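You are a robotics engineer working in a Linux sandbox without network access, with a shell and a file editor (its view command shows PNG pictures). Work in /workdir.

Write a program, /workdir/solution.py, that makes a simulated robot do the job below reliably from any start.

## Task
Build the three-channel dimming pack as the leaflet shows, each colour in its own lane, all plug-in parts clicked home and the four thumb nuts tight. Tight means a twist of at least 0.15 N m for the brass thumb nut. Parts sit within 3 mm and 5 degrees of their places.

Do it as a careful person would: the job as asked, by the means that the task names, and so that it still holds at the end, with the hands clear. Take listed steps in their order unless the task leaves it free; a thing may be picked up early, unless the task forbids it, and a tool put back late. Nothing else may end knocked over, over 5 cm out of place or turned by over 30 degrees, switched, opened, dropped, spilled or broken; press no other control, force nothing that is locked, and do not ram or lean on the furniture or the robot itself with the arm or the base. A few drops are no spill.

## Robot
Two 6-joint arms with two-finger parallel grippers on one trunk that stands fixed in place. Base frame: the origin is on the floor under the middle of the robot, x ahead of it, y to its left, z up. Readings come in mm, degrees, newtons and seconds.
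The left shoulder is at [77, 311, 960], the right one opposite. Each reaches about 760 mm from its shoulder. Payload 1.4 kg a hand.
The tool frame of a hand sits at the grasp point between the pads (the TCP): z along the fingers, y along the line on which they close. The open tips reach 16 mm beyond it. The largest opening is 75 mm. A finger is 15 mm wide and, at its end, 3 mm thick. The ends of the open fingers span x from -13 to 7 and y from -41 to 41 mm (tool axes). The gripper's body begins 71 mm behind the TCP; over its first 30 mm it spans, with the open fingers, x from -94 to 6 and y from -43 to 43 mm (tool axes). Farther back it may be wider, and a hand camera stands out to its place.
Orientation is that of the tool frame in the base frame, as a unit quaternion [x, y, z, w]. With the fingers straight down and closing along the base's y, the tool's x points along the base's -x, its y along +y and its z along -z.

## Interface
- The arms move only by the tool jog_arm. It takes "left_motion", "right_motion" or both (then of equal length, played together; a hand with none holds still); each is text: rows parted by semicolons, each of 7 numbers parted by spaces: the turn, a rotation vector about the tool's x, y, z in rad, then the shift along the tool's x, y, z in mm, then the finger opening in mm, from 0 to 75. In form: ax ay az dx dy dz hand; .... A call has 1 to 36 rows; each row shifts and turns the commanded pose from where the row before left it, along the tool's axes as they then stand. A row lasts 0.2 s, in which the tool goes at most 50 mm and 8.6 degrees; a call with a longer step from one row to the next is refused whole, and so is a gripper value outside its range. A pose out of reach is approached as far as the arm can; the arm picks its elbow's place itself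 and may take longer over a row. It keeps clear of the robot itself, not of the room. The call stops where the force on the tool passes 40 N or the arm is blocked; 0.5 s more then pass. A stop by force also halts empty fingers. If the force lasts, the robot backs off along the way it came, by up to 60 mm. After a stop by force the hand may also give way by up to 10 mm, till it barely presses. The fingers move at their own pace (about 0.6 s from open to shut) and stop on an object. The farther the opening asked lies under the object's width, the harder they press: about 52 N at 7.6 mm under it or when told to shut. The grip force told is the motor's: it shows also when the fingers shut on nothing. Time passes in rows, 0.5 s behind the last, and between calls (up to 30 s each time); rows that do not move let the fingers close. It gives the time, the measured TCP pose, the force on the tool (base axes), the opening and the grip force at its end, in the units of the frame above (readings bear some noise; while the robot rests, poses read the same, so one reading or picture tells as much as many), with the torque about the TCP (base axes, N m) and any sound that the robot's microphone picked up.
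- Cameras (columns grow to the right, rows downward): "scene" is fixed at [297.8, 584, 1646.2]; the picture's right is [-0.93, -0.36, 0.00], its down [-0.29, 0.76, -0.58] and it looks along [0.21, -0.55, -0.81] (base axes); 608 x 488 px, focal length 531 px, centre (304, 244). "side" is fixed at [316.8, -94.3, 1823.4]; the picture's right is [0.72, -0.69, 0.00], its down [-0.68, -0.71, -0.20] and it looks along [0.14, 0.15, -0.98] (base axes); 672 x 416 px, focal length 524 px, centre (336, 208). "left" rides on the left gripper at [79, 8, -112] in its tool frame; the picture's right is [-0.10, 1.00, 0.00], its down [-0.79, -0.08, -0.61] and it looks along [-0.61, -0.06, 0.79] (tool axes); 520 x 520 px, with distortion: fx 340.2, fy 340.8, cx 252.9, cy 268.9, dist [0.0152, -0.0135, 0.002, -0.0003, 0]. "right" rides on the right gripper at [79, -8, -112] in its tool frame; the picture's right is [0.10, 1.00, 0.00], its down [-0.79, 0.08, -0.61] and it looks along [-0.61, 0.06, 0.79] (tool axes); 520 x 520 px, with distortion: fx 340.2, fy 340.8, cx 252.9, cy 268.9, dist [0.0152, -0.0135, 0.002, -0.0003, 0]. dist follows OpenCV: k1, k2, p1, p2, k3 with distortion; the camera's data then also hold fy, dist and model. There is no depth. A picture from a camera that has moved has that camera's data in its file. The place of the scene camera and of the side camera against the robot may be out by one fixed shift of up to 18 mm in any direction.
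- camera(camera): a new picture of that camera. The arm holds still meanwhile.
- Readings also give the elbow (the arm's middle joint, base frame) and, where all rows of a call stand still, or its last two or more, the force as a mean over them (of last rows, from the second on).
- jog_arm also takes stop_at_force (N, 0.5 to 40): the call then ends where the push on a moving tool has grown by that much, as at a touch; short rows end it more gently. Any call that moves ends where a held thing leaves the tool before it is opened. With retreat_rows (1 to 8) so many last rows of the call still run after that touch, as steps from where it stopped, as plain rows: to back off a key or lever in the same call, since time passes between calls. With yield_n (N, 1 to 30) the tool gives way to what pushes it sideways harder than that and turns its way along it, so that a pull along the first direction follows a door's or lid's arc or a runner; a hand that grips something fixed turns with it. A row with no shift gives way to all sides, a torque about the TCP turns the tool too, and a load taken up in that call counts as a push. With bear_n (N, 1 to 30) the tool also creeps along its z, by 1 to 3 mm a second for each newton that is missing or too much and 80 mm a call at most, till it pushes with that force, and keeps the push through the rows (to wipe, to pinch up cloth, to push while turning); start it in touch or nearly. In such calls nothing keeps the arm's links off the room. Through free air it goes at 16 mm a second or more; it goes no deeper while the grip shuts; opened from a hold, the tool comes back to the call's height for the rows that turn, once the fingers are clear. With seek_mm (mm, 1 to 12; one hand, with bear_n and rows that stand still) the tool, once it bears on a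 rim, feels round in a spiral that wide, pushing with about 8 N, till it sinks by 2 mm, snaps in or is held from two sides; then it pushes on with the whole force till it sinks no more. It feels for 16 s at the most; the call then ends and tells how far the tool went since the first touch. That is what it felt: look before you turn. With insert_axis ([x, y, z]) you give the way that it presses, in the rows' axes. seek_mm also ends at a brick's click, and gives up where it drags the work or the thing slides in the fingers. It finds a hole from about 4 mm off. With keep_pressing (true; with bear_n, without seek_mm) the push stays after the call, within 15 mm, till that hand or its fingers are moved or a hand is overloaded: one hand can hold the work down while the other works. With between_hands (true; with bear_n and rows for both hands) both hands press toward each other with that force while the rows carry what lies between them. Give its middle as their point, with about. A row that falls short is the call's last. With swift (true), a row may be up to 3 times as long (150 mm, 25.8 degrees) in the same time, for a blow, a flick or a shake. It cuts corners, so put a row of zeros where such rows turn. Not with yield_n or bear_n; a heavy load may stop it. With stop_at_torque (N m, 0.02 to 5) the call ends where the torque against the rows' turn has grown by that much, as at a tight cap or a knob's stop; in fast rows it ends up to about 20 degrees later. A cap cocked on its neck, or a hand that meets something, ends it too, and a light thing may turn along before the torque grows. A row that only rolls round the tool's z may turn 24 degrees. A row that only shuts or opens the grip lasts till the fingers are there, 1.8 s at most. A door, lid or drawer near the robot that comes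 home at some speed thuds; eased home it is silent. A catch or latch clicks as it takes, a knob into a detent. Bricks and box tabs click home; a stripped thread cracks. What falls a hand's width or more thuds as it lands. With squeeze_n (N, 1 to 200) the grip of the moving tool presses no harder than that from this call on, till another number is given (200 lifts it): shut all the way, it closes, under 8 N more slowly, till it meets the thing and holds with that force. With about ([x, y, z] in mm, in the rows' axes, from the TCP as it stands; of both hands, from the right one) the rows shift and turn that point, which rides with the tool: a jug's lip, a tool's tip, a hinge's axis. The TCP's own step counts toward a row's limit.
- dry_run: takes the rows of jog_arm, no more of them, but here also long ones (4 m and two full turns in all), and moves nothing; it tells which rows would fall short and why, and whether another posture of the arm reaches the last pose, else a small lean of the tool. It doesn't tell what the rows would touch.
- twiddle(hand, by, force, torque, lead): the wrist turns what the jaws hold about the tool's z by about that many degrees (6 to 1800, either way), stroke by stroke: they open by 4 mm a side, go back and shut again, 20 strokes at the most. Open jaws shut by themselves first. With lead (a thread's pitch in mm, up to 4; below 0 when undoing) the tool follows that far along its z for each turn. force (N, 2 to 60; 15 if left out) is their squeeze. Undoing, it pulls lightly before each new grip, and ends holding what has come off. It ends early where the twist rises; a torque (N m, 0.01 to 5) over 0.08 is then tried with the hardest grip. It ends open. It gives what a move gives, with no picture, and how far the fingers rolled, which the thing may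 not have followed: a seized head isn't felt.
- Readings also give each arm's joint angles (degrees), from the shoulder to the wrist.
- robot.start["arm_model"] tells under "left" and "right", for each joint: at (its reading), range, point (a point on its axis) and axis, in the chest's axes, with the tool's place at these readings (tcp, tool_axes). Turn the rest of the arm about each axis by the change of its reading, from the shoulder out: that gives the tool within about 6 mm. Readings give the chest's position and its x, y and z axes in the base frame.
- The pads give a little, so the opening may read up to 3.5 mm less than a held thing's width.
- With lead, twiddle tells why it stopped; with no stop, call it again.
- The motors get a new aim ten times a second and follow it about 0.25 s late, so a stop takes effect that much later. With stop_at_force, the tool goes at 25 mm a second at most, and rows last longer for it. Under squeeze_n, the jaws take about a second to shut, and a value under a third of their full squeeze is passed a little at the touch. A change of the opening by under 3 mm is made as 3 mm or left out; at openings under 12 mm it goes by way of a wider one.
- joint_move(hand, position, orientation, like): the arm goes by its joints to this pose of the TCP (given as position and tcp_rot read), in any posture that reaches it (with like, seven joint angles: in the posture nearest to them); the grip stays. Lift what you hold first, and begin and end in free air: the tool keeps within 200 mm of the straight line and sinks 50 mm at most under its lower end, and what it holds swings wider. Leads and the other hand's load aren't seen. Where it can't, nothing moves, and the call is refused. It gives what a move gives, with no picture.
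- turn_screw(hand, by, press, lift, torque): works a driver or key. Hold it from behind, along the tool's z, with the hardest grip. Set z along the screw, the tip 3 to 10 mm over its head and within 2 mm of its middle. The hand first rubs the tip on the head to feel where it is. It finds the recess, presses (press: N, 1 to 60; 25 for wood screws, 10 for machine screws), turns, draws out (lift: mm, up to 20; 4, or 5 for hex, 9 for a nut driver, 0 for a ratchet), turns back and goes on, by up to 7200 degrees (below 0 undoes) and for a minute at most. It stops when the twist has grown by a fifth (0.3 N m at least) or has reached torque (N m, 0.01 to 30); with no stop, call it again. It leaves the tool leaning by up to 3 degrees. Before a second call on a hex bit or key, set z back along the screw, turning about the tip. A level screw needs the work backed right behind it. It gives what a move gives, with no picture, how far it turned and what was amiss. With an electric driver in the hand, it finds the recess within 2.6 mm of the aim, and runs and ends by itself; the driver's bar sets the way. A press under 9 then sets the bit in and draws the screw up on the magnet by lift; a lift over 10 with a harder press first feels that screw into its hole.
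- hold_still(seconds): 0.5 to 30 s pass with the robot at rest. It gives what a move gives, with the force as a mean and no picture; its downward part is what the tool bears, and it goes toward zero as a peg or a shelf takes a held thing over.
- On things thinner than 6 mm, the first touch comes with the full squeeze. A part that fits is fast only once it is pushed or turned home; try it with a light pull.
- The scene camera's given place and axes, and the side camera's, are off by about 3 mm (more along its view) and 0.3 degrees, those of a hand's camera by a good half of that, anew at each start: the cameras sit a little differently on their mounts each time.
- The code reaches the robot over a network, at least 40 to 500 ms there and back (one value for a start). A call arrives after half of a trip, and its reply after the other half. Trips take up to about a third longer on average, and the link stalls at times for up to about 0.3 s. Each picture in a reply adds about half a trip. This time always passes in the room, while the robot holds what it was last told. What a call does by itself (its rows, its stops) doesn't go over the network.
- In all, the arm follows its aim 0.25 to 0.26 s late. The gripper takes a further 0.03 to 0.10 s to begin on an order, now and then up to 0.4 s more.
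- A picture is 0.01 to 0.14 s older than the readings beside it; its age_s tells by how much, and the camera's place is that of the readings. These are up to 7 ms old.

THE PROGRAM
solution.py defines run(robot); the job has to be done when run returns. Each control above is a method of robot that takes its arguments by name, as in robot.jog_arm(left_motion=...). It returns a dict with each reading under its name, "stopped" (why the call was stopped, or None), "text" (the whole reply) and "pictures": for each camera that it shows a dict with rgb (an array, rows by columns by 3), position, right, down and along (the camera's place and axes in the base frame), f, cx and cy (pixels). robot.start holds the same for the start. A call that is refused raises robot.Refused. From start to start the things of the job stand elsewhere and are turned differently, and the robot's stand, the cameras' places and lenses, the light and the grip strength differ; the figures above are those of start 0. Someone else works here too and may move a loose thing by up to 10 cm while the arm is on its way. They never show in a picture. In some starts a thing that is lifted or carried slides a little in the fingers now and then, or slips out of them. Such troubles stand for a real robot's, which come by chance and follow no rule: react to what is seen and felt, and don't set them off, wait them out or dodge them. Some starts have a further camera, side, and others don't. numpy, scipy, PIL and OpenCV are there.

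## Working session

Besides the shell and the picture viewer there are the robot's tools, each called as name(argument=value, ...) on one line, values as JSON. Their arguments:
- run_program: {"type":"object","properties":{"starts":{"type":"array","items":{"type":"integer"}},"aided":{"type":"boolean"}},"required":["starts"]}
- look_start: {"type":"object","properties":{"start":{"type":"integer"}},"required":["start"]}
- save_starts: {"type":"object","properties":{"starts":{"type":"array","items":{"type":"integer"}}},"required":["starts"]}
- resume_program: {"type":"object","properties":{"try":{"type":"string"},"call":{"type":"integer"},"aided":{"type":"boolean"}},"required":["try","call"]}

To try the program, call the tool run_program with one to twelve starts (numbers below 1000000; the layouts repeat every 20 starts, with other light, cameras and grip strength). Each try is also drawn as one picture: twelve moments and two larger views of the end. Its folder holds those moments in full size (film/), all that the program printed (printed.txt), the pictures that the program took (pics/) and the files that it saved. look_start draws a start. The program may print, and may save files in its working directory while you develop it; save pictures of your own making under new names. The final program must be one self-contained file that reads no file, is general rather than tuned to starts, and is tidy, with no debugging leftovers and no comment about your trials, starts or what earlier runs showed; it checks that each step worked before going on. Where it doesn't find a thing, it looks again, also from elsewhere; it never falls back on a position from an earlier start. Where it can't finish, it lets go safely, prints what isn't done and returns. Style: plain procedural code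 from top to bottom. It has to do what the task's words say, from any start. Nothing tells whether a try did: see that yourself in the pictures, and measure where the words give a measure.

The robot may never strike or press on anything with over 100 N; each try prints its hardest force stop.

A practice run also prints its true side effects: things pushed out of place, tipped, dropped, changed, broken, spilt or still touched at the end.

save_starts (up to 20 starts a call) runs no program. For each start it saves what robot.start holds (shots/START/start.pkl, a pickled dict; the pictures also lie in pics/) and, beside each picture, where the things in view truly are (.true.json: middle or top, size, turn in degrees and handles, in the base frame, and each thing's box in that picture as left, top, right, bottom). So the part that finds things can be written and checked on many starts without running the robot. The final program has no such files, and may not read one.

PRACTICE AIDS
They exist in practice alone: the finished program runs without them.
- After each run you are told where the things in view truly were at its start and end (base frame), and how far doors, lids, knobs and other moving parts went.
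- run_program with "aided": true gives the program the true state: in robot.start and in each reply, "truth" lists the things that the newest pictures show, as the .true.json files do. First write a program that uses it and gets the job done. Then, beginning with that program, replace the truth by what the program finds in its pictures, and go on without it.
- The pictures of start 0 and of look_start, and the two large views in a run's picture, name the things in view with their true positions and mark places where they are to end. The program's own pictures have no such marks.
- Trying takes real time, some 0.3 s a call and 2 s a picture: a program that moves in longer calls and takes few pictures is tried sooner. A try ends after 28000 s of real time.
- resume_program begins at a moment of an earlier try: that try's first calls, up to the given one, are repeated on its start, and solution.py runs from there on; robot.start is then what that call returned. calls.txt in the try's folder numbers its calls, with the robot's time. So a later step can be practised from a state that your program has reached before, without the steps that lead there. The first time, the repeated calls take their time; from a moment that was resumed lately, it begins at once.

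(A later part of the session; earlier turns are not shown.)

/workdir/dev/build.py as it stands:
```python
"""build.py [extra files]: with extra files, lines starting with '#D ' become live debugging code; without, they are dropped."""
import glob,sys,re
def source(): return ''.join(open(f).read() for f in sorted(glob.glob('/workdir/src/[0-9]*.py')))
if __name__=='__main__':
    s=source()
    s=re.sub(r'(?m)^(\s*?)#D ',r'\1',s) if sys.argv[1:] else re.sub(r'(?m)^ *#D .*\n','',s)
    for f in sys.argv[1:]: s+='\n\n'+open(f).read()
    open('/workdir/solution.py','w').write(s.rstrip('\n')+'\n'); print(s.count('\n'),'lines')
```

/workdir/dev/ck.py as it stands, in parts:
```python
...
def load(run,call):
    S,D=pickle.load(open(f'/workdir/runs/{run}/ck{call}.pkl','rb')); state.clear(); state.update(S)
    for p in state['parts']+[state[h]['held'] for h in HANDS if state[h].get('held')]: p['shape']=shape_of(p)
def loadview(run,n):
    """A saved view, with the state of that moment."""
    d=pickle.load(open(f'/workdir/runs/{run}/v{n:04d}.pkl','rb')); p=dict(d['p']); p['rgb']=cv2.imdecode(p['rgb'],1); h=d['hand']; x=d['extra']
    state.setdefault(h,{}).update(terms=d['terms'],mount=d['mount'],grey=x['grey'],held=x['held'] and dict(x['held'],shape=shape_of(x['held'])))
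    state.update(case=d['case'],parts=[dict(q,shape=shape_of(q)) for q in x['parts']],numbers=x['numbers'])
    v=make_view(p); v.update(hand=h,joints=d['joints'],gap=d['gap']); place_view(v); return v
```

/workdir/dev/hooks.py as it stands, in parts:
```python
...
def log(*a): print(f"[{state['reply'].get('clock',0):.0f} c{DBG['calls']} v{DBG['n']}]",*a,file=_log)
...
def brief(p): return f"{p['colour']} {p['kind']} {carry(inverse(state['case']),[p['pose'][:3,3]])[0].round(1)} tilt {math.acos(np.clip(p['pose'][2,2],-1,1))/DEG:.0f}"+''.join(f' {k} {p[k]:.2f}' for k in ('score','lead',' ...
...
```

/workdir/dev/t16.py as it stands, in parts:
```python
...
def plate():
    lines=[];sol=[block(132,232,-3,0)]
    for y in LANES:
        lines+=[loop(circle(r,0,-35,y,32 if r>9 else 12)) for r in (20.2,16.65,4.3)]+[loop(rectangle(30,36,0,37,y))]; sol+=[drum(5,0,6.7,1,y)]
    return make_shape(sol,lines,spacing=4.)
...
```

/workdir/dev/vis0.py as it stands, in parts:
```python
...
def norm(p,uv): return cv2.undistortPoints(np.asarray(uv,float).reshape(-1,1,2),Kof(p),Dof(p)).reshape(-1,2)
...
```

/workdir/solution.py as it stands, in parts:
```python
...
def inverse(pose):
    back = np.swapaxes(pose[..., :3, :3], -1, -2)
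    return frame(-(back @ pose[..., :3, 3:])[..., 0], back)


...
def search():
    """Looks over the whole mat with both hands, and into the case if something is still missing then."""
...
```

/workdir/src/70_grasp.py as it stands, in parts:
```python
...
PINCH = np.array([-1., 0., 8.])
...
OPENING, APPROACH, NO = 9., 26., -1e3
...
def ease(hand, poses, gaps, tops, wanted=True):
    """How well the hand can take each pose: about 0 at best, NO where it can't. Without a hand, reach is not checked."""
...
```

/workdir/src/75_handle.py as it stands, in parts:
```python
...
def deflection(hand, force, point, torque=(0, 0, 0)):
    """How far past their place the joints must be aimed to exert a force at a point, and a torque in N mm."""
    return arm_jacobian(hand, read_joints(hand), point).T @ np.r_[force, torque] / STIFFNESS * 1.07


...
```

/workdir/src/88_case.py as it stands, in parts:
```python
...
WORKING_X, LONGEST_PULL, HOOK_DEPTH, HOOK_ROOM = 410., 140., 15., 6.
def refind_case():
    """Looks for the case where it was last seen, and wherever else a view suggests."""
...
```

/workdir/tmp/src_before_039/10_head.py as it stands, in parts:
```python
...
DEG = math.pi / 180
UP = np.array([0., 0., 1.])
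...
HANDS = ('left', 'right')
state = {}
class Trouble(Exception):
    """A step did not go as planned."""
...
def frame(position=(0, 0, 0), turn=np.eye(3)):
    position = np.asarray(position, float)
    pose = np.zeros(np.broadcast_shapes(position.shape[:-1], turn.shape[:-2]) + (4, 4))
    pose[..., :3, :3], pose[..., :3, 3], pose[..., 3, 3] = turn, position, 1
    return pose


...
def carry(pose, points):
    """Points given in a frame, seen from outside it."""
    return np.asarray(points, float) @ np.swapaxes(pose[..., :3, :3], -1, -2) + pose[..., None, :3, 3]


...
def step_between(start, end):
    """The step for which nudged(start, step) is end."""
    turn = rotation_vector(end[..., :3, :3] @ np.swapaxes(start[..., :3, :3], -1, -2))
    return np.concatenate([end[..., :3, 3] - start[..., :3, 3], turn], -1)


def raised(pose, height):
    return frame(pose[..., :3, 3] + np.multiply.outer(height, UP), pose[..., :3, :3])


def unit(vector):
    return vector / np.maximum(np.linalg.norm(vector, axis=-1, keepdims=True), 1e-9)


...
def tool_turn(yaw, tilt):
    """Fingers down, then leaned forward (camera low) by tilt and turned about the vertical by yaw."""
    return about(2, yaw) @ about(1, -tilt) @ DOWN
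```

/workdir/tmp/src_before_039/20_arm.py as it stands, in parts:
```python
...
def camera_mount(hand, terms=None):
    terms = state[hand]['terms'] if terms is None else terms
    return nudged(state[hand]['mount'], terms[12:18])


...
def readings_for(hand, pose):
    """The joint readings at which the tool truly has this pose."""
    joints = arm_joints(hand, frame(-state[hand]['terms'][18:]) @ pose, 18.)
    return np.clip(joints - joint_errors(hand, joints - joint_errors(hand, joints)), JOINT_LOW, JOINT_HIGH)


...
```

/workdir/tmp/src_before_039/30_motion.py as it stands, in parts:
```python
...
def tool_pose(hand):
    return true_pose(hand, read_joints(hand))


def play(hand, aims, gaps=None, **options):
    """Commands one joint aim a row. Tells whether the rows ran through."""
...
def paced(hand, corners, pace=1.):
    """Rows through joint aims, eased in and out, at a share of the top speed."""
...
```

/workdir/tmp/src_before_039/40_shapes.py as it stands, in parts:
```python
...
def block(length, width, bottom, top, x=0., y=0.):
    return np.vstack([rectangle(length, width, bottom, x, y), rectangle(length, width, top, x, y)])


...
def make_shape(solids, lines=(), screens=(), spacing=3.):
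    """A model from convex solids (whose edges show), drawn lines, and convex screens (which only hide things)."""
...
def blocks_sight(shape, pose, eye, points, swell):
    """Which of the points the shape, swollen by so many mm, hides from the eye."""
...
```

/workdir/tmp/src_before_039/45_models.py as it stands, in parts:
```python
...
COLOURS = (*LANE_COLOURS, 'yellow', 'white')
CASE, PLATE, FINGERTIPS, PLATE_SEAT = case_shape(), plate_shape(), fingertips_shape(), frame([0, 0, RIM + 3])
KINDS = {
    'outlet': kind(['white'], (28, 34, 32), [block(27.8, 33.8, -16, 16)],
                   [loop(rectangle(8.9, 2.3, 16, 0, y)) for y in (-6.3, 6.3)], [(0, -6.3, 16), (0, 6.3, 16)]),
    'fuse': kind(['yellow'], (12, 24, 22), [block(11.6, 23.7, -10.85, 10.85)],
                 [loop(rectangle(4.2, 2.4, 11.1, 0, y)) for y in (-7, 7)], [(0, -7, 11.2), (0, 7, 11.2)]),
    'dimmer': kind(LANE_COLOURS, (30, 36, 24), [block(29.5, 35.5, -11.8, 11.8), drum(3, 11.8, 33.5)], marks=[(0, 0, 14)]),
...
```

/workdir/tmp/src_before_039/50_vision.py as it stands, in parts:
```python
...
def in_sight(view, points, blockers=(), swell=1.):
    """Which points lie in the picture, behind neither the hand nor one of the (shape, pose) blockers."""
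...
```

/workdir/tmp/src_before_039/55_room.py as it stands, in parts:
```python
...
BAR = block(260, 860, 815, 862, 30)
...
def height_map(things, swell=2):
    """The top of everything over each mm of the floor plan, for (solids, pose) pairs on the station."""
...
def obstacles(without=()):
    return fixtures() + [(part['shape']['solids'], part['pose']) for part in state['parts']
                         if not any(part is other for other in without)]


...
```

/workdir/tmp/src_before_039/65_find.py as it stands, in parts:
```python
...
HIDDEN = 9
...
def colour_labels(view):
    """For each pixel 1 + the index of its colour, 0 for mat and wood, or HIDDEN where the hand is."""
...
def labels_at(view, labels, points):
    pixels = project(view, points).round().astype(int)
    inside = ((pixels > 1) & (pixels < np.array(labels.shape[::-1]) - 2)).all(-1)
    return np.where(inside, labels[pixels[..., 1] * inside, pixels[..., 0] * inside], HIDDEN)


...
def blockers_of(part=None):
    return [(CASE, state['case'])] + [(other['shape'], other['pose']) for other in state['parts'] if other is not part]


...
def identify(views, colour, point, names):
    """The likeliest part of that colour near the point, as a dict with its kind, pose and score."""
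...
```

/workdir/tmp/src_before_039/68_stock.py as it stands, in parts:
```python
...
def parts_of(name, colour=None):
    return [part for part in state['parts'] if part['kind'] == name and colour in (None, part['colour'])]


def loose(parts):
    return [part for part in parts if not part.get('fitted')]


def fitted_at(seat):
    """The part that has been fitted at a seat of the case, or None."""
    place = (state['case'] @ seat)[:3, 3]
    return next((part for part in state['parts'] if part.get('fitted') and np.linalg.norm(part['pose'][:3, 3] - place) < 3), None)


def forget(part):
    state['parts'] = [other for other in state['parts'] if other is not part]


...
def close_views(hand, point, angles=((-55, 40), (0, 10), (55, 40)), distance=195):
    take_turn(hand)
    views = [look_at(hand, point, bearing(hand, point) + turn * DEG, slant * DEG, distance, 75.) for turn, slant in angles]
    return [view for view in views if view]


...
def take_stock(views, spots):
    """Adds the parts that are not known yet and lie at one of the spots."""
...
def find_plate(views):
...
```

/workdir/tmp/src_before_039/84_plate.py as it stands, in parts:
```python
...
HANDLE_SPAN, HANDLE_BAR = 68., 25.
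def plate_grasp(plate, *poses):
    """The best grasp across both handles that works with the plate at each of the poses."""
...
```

```bash
cd /workdir; cp -r src tmp/src_before_040; cat > /tmp/e.py <<'E'
import sys; sys.path.insert(0,'/workdir/dev'); from sub import sub
sub('86','''        if not state[hand]['anchored'] or np.linalg.norm(tool_pose(hand)[:3, 3] - poses[0, :3, 3]) > 15:
''','''        away = step_between(tool_pose(hand), poses[steps])
        if not state[hand]['anchored'] or np.linalg.norm(away[:3]) > 15 or np.linalg.norm(away[3:]) > 15 * DEG:
''')
sub('84','''def plate_grasp(plate, *poses):
    """The best grasp across both handles that works with the plate at each of the poses."""
    tilts = np.arange(-20, 46, 3) * DEG
    grasps = frame([4, 0, HANDLE_BAR - 2], tool_turn(0., tilts)) @ frame(-PINCH)
    maps = [height_map(obstacles([plate]) + [(PLATE['solids'], pose)], 1) for pose in poses]
    scores = {hand: sum(ease(hand, pose @ grasps, 75., tops) for pose, tops in zip(poses, maps)) for hand in HANDS}
''','''def plate_grasp(plate, goal, riders=()):
    """The best grasp across both handles that takes the plate, and the parts that ride along, to a goal."""
    tilts = np.arange(-20, 46, 3) * DEG
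    grasps = frame([4, 0, HANDLE_BAR - 2], tool_turn(0., tilts)) @ frame(-PINCH)
    now, then = height_map(obstacles(), 1), height_map(obstacles([plate, *riders]) + [(PLATE['solids'], goal)], 1)
    scores = {hand: ease(hand, plate['pose'] @ grasps, 75., now) + ease(hand, goal @ grasps, 75., then)
              for hand in HANDS}
''')
sub('84',"plate_grasp(plate, plate['pose'], state['case'] @ PLATE_SEAT)","plate_grasp(plate, state['case'] @ PLATE_SEAT)")
sub('88','''WORKING_X, LONGEST_PULL, HOOK_DEPTH, HOOK_ROOM = 410., 140., 15., 6.
''','''WORKING_X, LONGEST_PULL, HOOK_DEPTH, HOOK_ROOM = 410., 140., 15., 6.
SLIDE = np.array([1., 1., 0., 0., 0., 90.])
''')
sub('88','''    A lifting force takes some of the case's weight off the mat.
    """''','''    A turn counts as the way that it makes at the lever in SLIDE. A lifting force takes some of the case's weight
    off the mat; it is lessened whenever the tool rides up.
    """''')
sub('88','''    length, way = np.linalg.norm(whole[:3]), unit(whole[:3] * [1, 1, 0])
''','''    length, way = np.linalg.norm(whole * SLIDE), unit(whole * SLIDE) * SLIDE
''')
sub('88','''        aim = readings_for(hand, ahead) + arm['droop'] + deflection(hand, force * way + lift * UP, ahead[:3, 3])
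        ran = play(hand, paced(hand, [arm['aim'], aim], .3))
        done, before = step_between(start, tool_pose(hand))[:3] @ way, done
        force += .12 * (wanted - done) + (done - before < 2) if ran else -1
''','''        leaning = deflection(hand, force * way[:3] + lift * UP, ahead[:3, 3], force * way[3:])
        ran = play(hand, paced(hand, [arm['aim'], readings_for(hand, ahead) + arm['droop'] + leaning], .3))
        done, before = step_between(start, tool_pose(hand)) @ way, done
        force += .12 * (wanted - done) + (done - before < 2) if ran else -1
        lift -= .4 * np.clip((tool_pose(hand) - ahead)[2, 3] - 1, 0, 5)
''')
sub('88',"F %.1f'%(done,length,force)","F %.1f L %.1f'%(done,length,force,lift)")
sub('88','''def put_case_back():
    """Takes the finished pack by its handles and slides it to where the case stood."""
    if np.linalg.norm(step_between(state['case'], state['station'])[:3]) < 30:
        return
    refind_case()
    plan = plate_grasp(fitted_at(PLATE_SEAT), state['case'] @ PLATE_SEAT, state['station'] @ PLATE_SEAT)
''','''def case_astray():
    return np.linalg.norm(step_between(state['case'], state['station']) * SLIDE) > 30


def put_case_back():
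    """Takes the finished pack by its handles and slides it to where the case stood."""
    if not case_astray():
        return
    refind_case()
    plan = plate_grasp(fitted_at(PLATE_SEAT), state['station'] @ PLATE_SEAT, state['parts'])
''')
sub('88','''    if np.linalg.norm(step_between(state['case'], state['station'])[:3]) > 30:
        raise Trouble('the pack did not follow')''','''    if case_astray():
        raise Trouble('the pack did not follow')''')
sub('68','''def nearer_hand(point):''','''def forget_the_moved(views):
    """Forgets the loose parts whose places show empty in more than one close view."""
    for part in loose(state['parts']):
        close = [view for view in views if np.linalg.norm((view['camera'] - part['pose'])[:3, 3]) < 380]
        if part['kind'] in KINDS and close:
            points = carry(part['pose'], .5 * KINDS[part['kind']]['body'])
            seen = np.concatenate([labels_at(view, colour_labels(view), points)[in_sight(view, points, blockers_of(part))]
                                   for view in close])
            if (seen != HIDDEN).sum() > max(1.6 * len(points), 12 * (seen == 1 + COLOURS.index(part['colour'])).sum()):
                #D log('  GONE',brief(part))
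                forget(part)


def nearer_hand(point):''')
sub('68','''    views = close_views(hand, point)
    part = identify(views, colour, point, names)
''','''    views = close_views(hand, point)
    forget_the_moved(views)
    part = identify(views, colour, point, names)
''')
sub('68','''    if not parts_of('plate'):
        find_plate(views)
    take_stock(views, spots_on_table)
''','''    if not parts_of('plate'):
        find_plate(views)
    forget_the_moved(views)
    take_stock(views, spots_on_table)
''')
sub('70','''    """Whether something stands between each grasp point and the camera of the hand that hovers over it."""
    eyes = (raised(poses, APPROACH) @ camera_mount(hand))[..., :3, 3]
    sight = np.moveaxis(np.linspace(poses[..., :3, 3], eyes, 16)[2:], 0, -2)
''','''    """Whether something comes near the line from each grasp point to the camera of the hand that hovers over it."""
    eyes = (raised(poses, APPROACH - 15) @ camera_mount(hand))[..., :3, 3]
    sight = np.moveaxis(np.linspace(poses[..., :3, 3], eyes, 32)[4:], 0, -2)
''')
sub('75',"fit['match'] > (.35 if coloured > .5 else .55) else None","fit['match'] > np.interp(coloured, (.4, .6, 1), (.55, .35, .27)) else None")
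sub('55','''    order = order[~blocks_sight(make_shape([], [BAR], [BAR]), raised(np.eye(4), 30), np.array(target, float),
                                (poses[order] @ mount)[:, :3, 3], 15)]
''','''    eyes = (poses[order] @ mount)[:, :3, 3]
    order = order[~blocks_sight(BAR, raised(np.eye(4), 30), np.array(target, float), eyes, 15)]
''')
sub('55',"BAR = block(260, 860, 815, 862, 30)","BAR = make_shape([block(260, 860, 815, 862, 30)], spacing=999)")
sub('55',"([BAR], np.eye(4))","(BAR['solids'], np.eye(4))")
E
python3 /tmp/e.py; grep -n "BAR\b" src/*.py dev/*.py | head
```

```text
src/55_room.py:5:BAR = make_shape([block(260, 860, 815, 862, 30)], spacing=999)
src/55_room.py:45:    return [([TABLE, MAT, *SURROUNDINGS, *state['rack']], state['station']), (BAR['solids'], np.eye(4)),
src/55_room.py:141:    order = order[~blocks_sight(BAR, raised(np.eye(4), 30), np.array(target, float), eyes, 15)]
src/84_plate.py:3:HANDLE_SPAN, HANDLE_BAR = 68., 25.
src/84_plate.py:9:    grasps = frame([4, 0, HANDLE_BAR - 2], tool_turn(0., tilts)) @ frame(-PINCH)
dev/e37.py:34:            ([block(132''','''state['station']), ([BAR], np.eye(4)),
dev/e37.py:36:sub('55',"BAR = make_shape([block(260, 860, 815, 895, 30)], spacing=999)","BAR = block(260, 860, 815, 862, 30)")
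dev/e37.py:37:sub('55',"blocks_sight(BAR, np.eye(4), np.array(target, float), (poses[order] @ mount)[:, :3, 3], 15)]","blocks_sight(make_shape([], [BAR], [BAR]), raised(np.eye(4), 30), np.array(target, float),\n                                (poses[order] @ mount)[:, :3, 3], 15)]")
```

```bash
cd /workdir/dev; cat > t4.py <<'E'
from ck import *
import copy
run=sys.argv[1]
load(run,sorted(int(re.findall(r'ck(\d+)',f)[-1]) for f in glob.glob(f'/workdir/runs/{run}/ck*.pkl'))[4])
prev=None
for l in open(f'/workdir/runs/{run}/log.txt'):
    m=re.search(r' v(\d+)\]   examined (\w+) .* (\d) views',l); rng=None
    if m: n,k=int(m[1]),int(m[3]); rng=range(n-k+1,n-k+4)
    m=re.search(r' v(\d+)\]   found',l)
    if m and int(m[1])!=prev and int(m[1])>60: n=prev=int(m[1]); rng=range(n-20,n+1)
    if not rng: continue
    views=[loadview(run,i) for i in rng]; before=list(state['parts']); t=time.time()
    forget_the_moved(views)
    gone=[(p['colour'],p['kind'],carry(inverse(state['case']),[p['pose'][:3,3]])[0].round()) for p in before if not any(p is q for q in state['parts'])]
    if gone or len(views)>3: print(run,rng,gone,'%.2f s'%(time.time()-t))
E
for s in 100 101 102 105 107 109 110 112 113 119; do python3 t4.py 039_start$s > /tmp/o$s.txt 2>&1 & done; wait; cat /tmp/o1??.txt; cd ..; python3 dev/build.py >/dev/null; awk 'length>120{print FILENAME": "FNR": "length}' solution.py | wc -l; grep -n '.\{121,\}' src/*.py | grep -v "#D"
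```

```text
039_start100 range(257, 278) [] 0.69 s
039_start102 range(189, 210) [] 0.97 s
039_start105 range(241, 262) [] 0.85 s
039_start109 range(206, 227) [] 0.93 s
039_start112 range(69, 72) [('red', 'dimmer', array([-55., 163.,   5.]))] 0.15 s
039_start112 range(85, 88) [('red', 'dimmer', array([-54., 163.,   5.]))] 0.18 s
039_start112 range(95, 98) [('red', 'dimmer', array([-54., 164.,   5.]))] 0.14 s
039_start112 range(101, 104) [('red', 'dimmer', array([-54., 164.,   5.]))] 0.14 s
039_start112 range(106, 127) [('red', 'dimmer', array([-57., 165.,   5.]))] 1.09 s
039_start112 range(127, 130) [('red', 'dimmer', array([-57., 165.,   5.]))] 0.16 s
039_start112 range(132, 153) [('red', 'dimmer', array([-57., 164.,   5.]))] 1.11 s
039_start112 range(153, 156) [('red', 'dimmer', array([-57., 164.,   5.]))] 0.17 s
039_start112 range(159, 162) [('red', 'dimmer', array([-57., 164.,   5.]))] 0.17 s
039_start112 range(164, 185) [('red', 'dimmer', array([-57., 166.,   5.]))] 0.74 s
039_start112 range(185, 188) [('red', 'dimmer', array([-57., 166.,   5.]))] 0.11 s
039_start112 range(190, 211) [('red', 'dimmer', array([-57., 164.,   5.]))] 0.39 s
039_start112 range(211, 214) [('red', 'dimmer', array([-57., 164.,   5.]))] 0.03 s
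039_start112 range(216, 237) [('red', 'dimmer', array([-56., 165.,   5.]))] 0.20 s
039_start112 range(237, 240) [('red', 'dimmer', array([-56., 165.,   5.]))] 0.03 s
039_start112 range(243, 246) [('red', 'dimmer', array([-56., 165.,   5.]))] 0.03 s
039_start112 range(278, 281) [('red', 'dimmer', array([-55., 163.,   5.]))] 0.03 s
039_start112 range(291, 312) [] 0.18 s
039_start119 range(88, 91) [('yellow', 'fuse', array([-158.,    9.,   -4.]))] 0.17 s
039_start119 range(107, 128) [] 1.06 s
039_start119 range(271, 292) [] 0.56 s
039_start119 range(297, 318) [] 0.40 s
039_start119 range(345, 366) [] 0.01 s
52
src/20_arm.py:48:    return np.stack([swing, lean, bend - crook, pitch - lean - bend + crook, -np.arcsin(np.clip(rest[..., 1, 2], -1, 1)),
src/20_arm.py:93:    balls, shoulder, upper = carry(pose, HAND_BALLS[:, :3]), points[..., 1:2, :], points[..., 2:3, :] - points[..., 1:2, :]
src/45_models.py:81:    'dimmer': kind(LANE_COLOURS, (30, 36, 24), [block(29.5, 35.5, -11.8, 11.8), drum(3, 11.8, 33.5)], marks=[(0, 0, 14)]),
src/45_models.py:85:        circle(8.3 * math.cos(angle), 4 + 5.6 * math.sin(angle)) for angle in np.arange(0, 90, 20) * DEG])], round_body=True),
src/50_vision.py:15:                focal=np.array([picture['f'], picture.get('fy', picture['f'])]), hand=hand, camera=picture_pose(picture),
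src/50_vision.py:116:        moves = np.vstack([np.hstack([move, np.kron(np.arange(extra // 3) == k, move[:, :3])]) for k, move, *_ in found])
src/60_calib.py:15:    """Steps from the case to where an arm's sightings put it. The numbers hold both arms' terms and the case's place."""
src/60_calib.py:22:    spreads, start = np.r_[TERM_SPREAD, TERM_SPREAD, 100, 100, .3], np.r_[USUAL_TERMS, USUAL_TERMS, state['numbers'][42:]]
src/60_calib.py:36:    best = least_squares(misfit, (state['numbers'] - start) / spreads, loss='soft_l1', f_scale=2., max_nfev=10, ftol=1e-4)
src/60_calib.py:53:    slope = np.array([sighting_errors(state['numbers'] + nudge, view['hand'], view['joints'], seen) for nudge in nudges]) / 1e-5
src/60_calib.py:58:    covariance = np.linalg.inv(fit['information'] + np.linalg.inv(spread(30, 10))) + play_spread(view, fit['pose'][:3, 3])
src/60_calib.py:60:    sightings.append((view['joints'], inverse(view['camera']) @ fit['pose'], np.linalg.inv(np.linalg.cholesky(covariance))))
src/60_calib.py:80:        corners = cv2.boxPoints(cv2.minAreaRect(on_level(view, outline[:, 0], BOARD_Z + RIM / 2)[:, :2].astype(np.float32)))
src/60_calib.py:90:        fits = [fit_edges([view], CASE, guess, spread((7, 7, 10), (3, 3, 2)), (), (20, 8, 3), 80) for guess in guess_case(view)]
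src/60_calib.py:130:    for turn, slant, distance in ((0, 15, 340), (0, 20, 270), (-45, 25, 260), (-90, 10, 270), (-30, 50, 300), (0, 62, 360),
src/65_find.py:14:        masks = dict(white=(cool > -.38) & (np.abs(warm - .11) < .14) & ((cool - warm < -.2) & (green > .3) | (green > 1.35)),
src/65_find.py:46:    """Signed distance to the outline of a colour's patches, its slopes, and where something else may hide that outline."""
src/65_find.py:73:            pull = np.concatenate([found[..., 1:3], -(found[..., 1:3] * local[..., :2]).sum(-1, keepdims=True) / local[..., 2:]], -1)
src/65_find.py:86:        steps = np.linalg.solve(weighted @ moves + firmness + damping, (home @ firmness)[..., None] - weighted @ errors[..., None])[..., 0]
src/65_find.py:88:        poses, shifts, start = nudged(poses, steps[:, :6])[order], (shifts + steps[:, 6:].reshape(shifts.shape))[order], start[order]
src/65_find.py:93:    return [dict(view, camera=frame(-shift) @ view['camera'], tool=frame(-shift) @ view['tool']) for view, shift in zip(views, shifts)]
src/65_find.py:145:    return pose @ frame(turn=rotation(unit(axis) * math.asin(np.linalg.norm(axis)))) if up @ target > math.cos(within) else None
src/65_find.py:150:    return first[:3, 2] @ second[:3, 2] > .94 and (KINDS[name]['round'] or alike.all()) and np.linalg.norm(first[:3, 3] - second[:3, 3]) < 6
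src/65_find.py:169:    others = [(shape, pose) for shape, pose in blockers_of() if np.linalg.norm(pose[:3, 3] - point) < np.abs(shape['corners']).max() + 80]
src/65_find.py:174:        for pose, shifts, misfit in zip(*fit_outlines(views, maps, KINDS[name]['body'], frame(point, LIES), spread(10, 40))):
src/65_find.py:196:    rivals = [part['score'] for part in found if part['kind'] != found[0]['kind'] or part['pose'][:3, 2] @ found[0]['pose'][:3, 2] < .8]
src/65_find.py:201:    """Points of a grid, with their colours, where the views agree on something that is not known yet. Clearest first."""
src/65_find.py:205:        votes[labels_at(view, paint_out(view, colour_labels(view).copy(), known, 4), points), np.arange(len(points))] += 1
src/65_find.py:217:            rest = (np.linalg.norm((places - middle)[:, :2], axis=1) > (17 if colour == 'yellow' else 25)) & (share < share.max())
src/68_stock.py:17:    return next((part for part in state['parts'] if part.get('fitted') and np.linalg.norm(part['pose'][:3, 3] - place) < 3), None)
src/68_stock.py:26:    return [name for name in KINDS if colour in KINDS[name]['colours'] and len(parts_of(name, colour)) < QUANTITIES[name]]
src/68_stock.py:35:            seen = np.concatenate([labels_at(view, colour_labels(view), points)[in_sight(view, points, blockers_of(part))]
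src/68_stock.py:48:    views = [look_at(hand, point, bearing(hand, point) + turn * DEG, slant * DEG, distance, 75.) for turn, slant in angles]
src/68_stock.py:75:    names = [name for name in KINDS if name == part['kind'] or not part.get('staged') and colour in KINDS[name]['colours']
src/68_stock.py:79:        forget(min(loose(parts_of(found['kind'], colour)), key=lambda other: (other.get('examined', False), other['score'])))
src/68_stock.py:91:                part = examine(colour, point, missing(colour)) if closely else identify(views, colour, point, missing(colour))
src/70_grasp.py:40:            room[chunk] = clearance(tops, poses[chunk], points) if tops is not None else (poses[chunk, 2, :3] @ points.T).min(1) + poses[chunk, 2, 3]
src/70_grasp.py:45:    """How well the hand can take each pose: about 0 at best, NO where it can't. Without a hand, reach is not checked."""
src/70_grasp.py:62:    return ease(hand, poses, gaps, tops, wanted) - np.maximum((tilt - 12) / 20, 0) ** 2 - np.maximum((reach - 400) / 160, 0) ** 2
src/70_grasp.py:70:    return order if len(order) <= count else order[np.sort(np.unique(families[order] // 16, return_index=True)[1])][:count]
src/70_grasp.py:109:            scores = wanted[hand] + grasps['merits'] + ease(None, turned @ grasps['poses'], gaps, None, wanted[hand] > NO / 2)
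src/70_grasp.py:111:                takes = np.maximum(takes, scores[k] + ease(hand, places @ turned @ grasps['poses'][k], gaps[k], tops, takes < scores[k]))
src/70_grasp.py:191:            scores = ease(hand, raised(rests, height) @ inverse(part['grip']), part['gap'] + OPENING, tops) - distances / 500
src/70_grasp.py:204:    there = {hand: ease_at_seat(hand, seat @ turns @ grasps['poses'], grasps['widths'] + 5, tops + margin, on_axis | (name != 'nut'))
src/75_handle.py:162:    rows = [paced(hand, [state[hand]['aim'], top + state[hand]['droop']], .4), paced(hand, np.vstack([top, joints]) + lag, .13)]
src/86_nuts.py:18:    runs = [(j - i + 4 * crooks[i:j].min(), i, j) for i in range(72) for j in range(i + 7, i + STROKE_STEPS + 2) if able[i:j].all()]
src/88_case.py:13:                guesses = [guess @ inverse(PLATE_SEAT) for guess in guess_plate(view)] if fitted_at(PLATE_SEAT) else guess_case(view)
src/88_case.py:72:    hooks = frame([[HOOK_ROOM - 63.3 + HOOK_DEPTH * math.tan(tilt), 0, RIM - HOOK_DEPTH] for tilt in tilts], tool_turn(0., tilts))
src/88_case.py:75:    scores = {hand: ease(hand, start @ hooks, 75., height_map(obstacles(), 1)) + ease(hand, end @ hooks, 75., None) for hand in HANDS}
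src/90_job.py:36:            part.get('blocked', 0), bool(covering(part)), not part.get('staged'), np.linalg.norm((part['pose'] - goal)[:3, 3])))
src/90_job.py:46:            if not any(move_aside(other) for other in [part, *neighbours(part, 75)][::-1 if part['blocked'] > 1 else 1]):
src/90_job.py:69:    modules = [(name, colour if name == 'dimmer' else KINDS[name]['colours'][0], frame([x, y, KINDS[name]['size'][2] / 2]))
```

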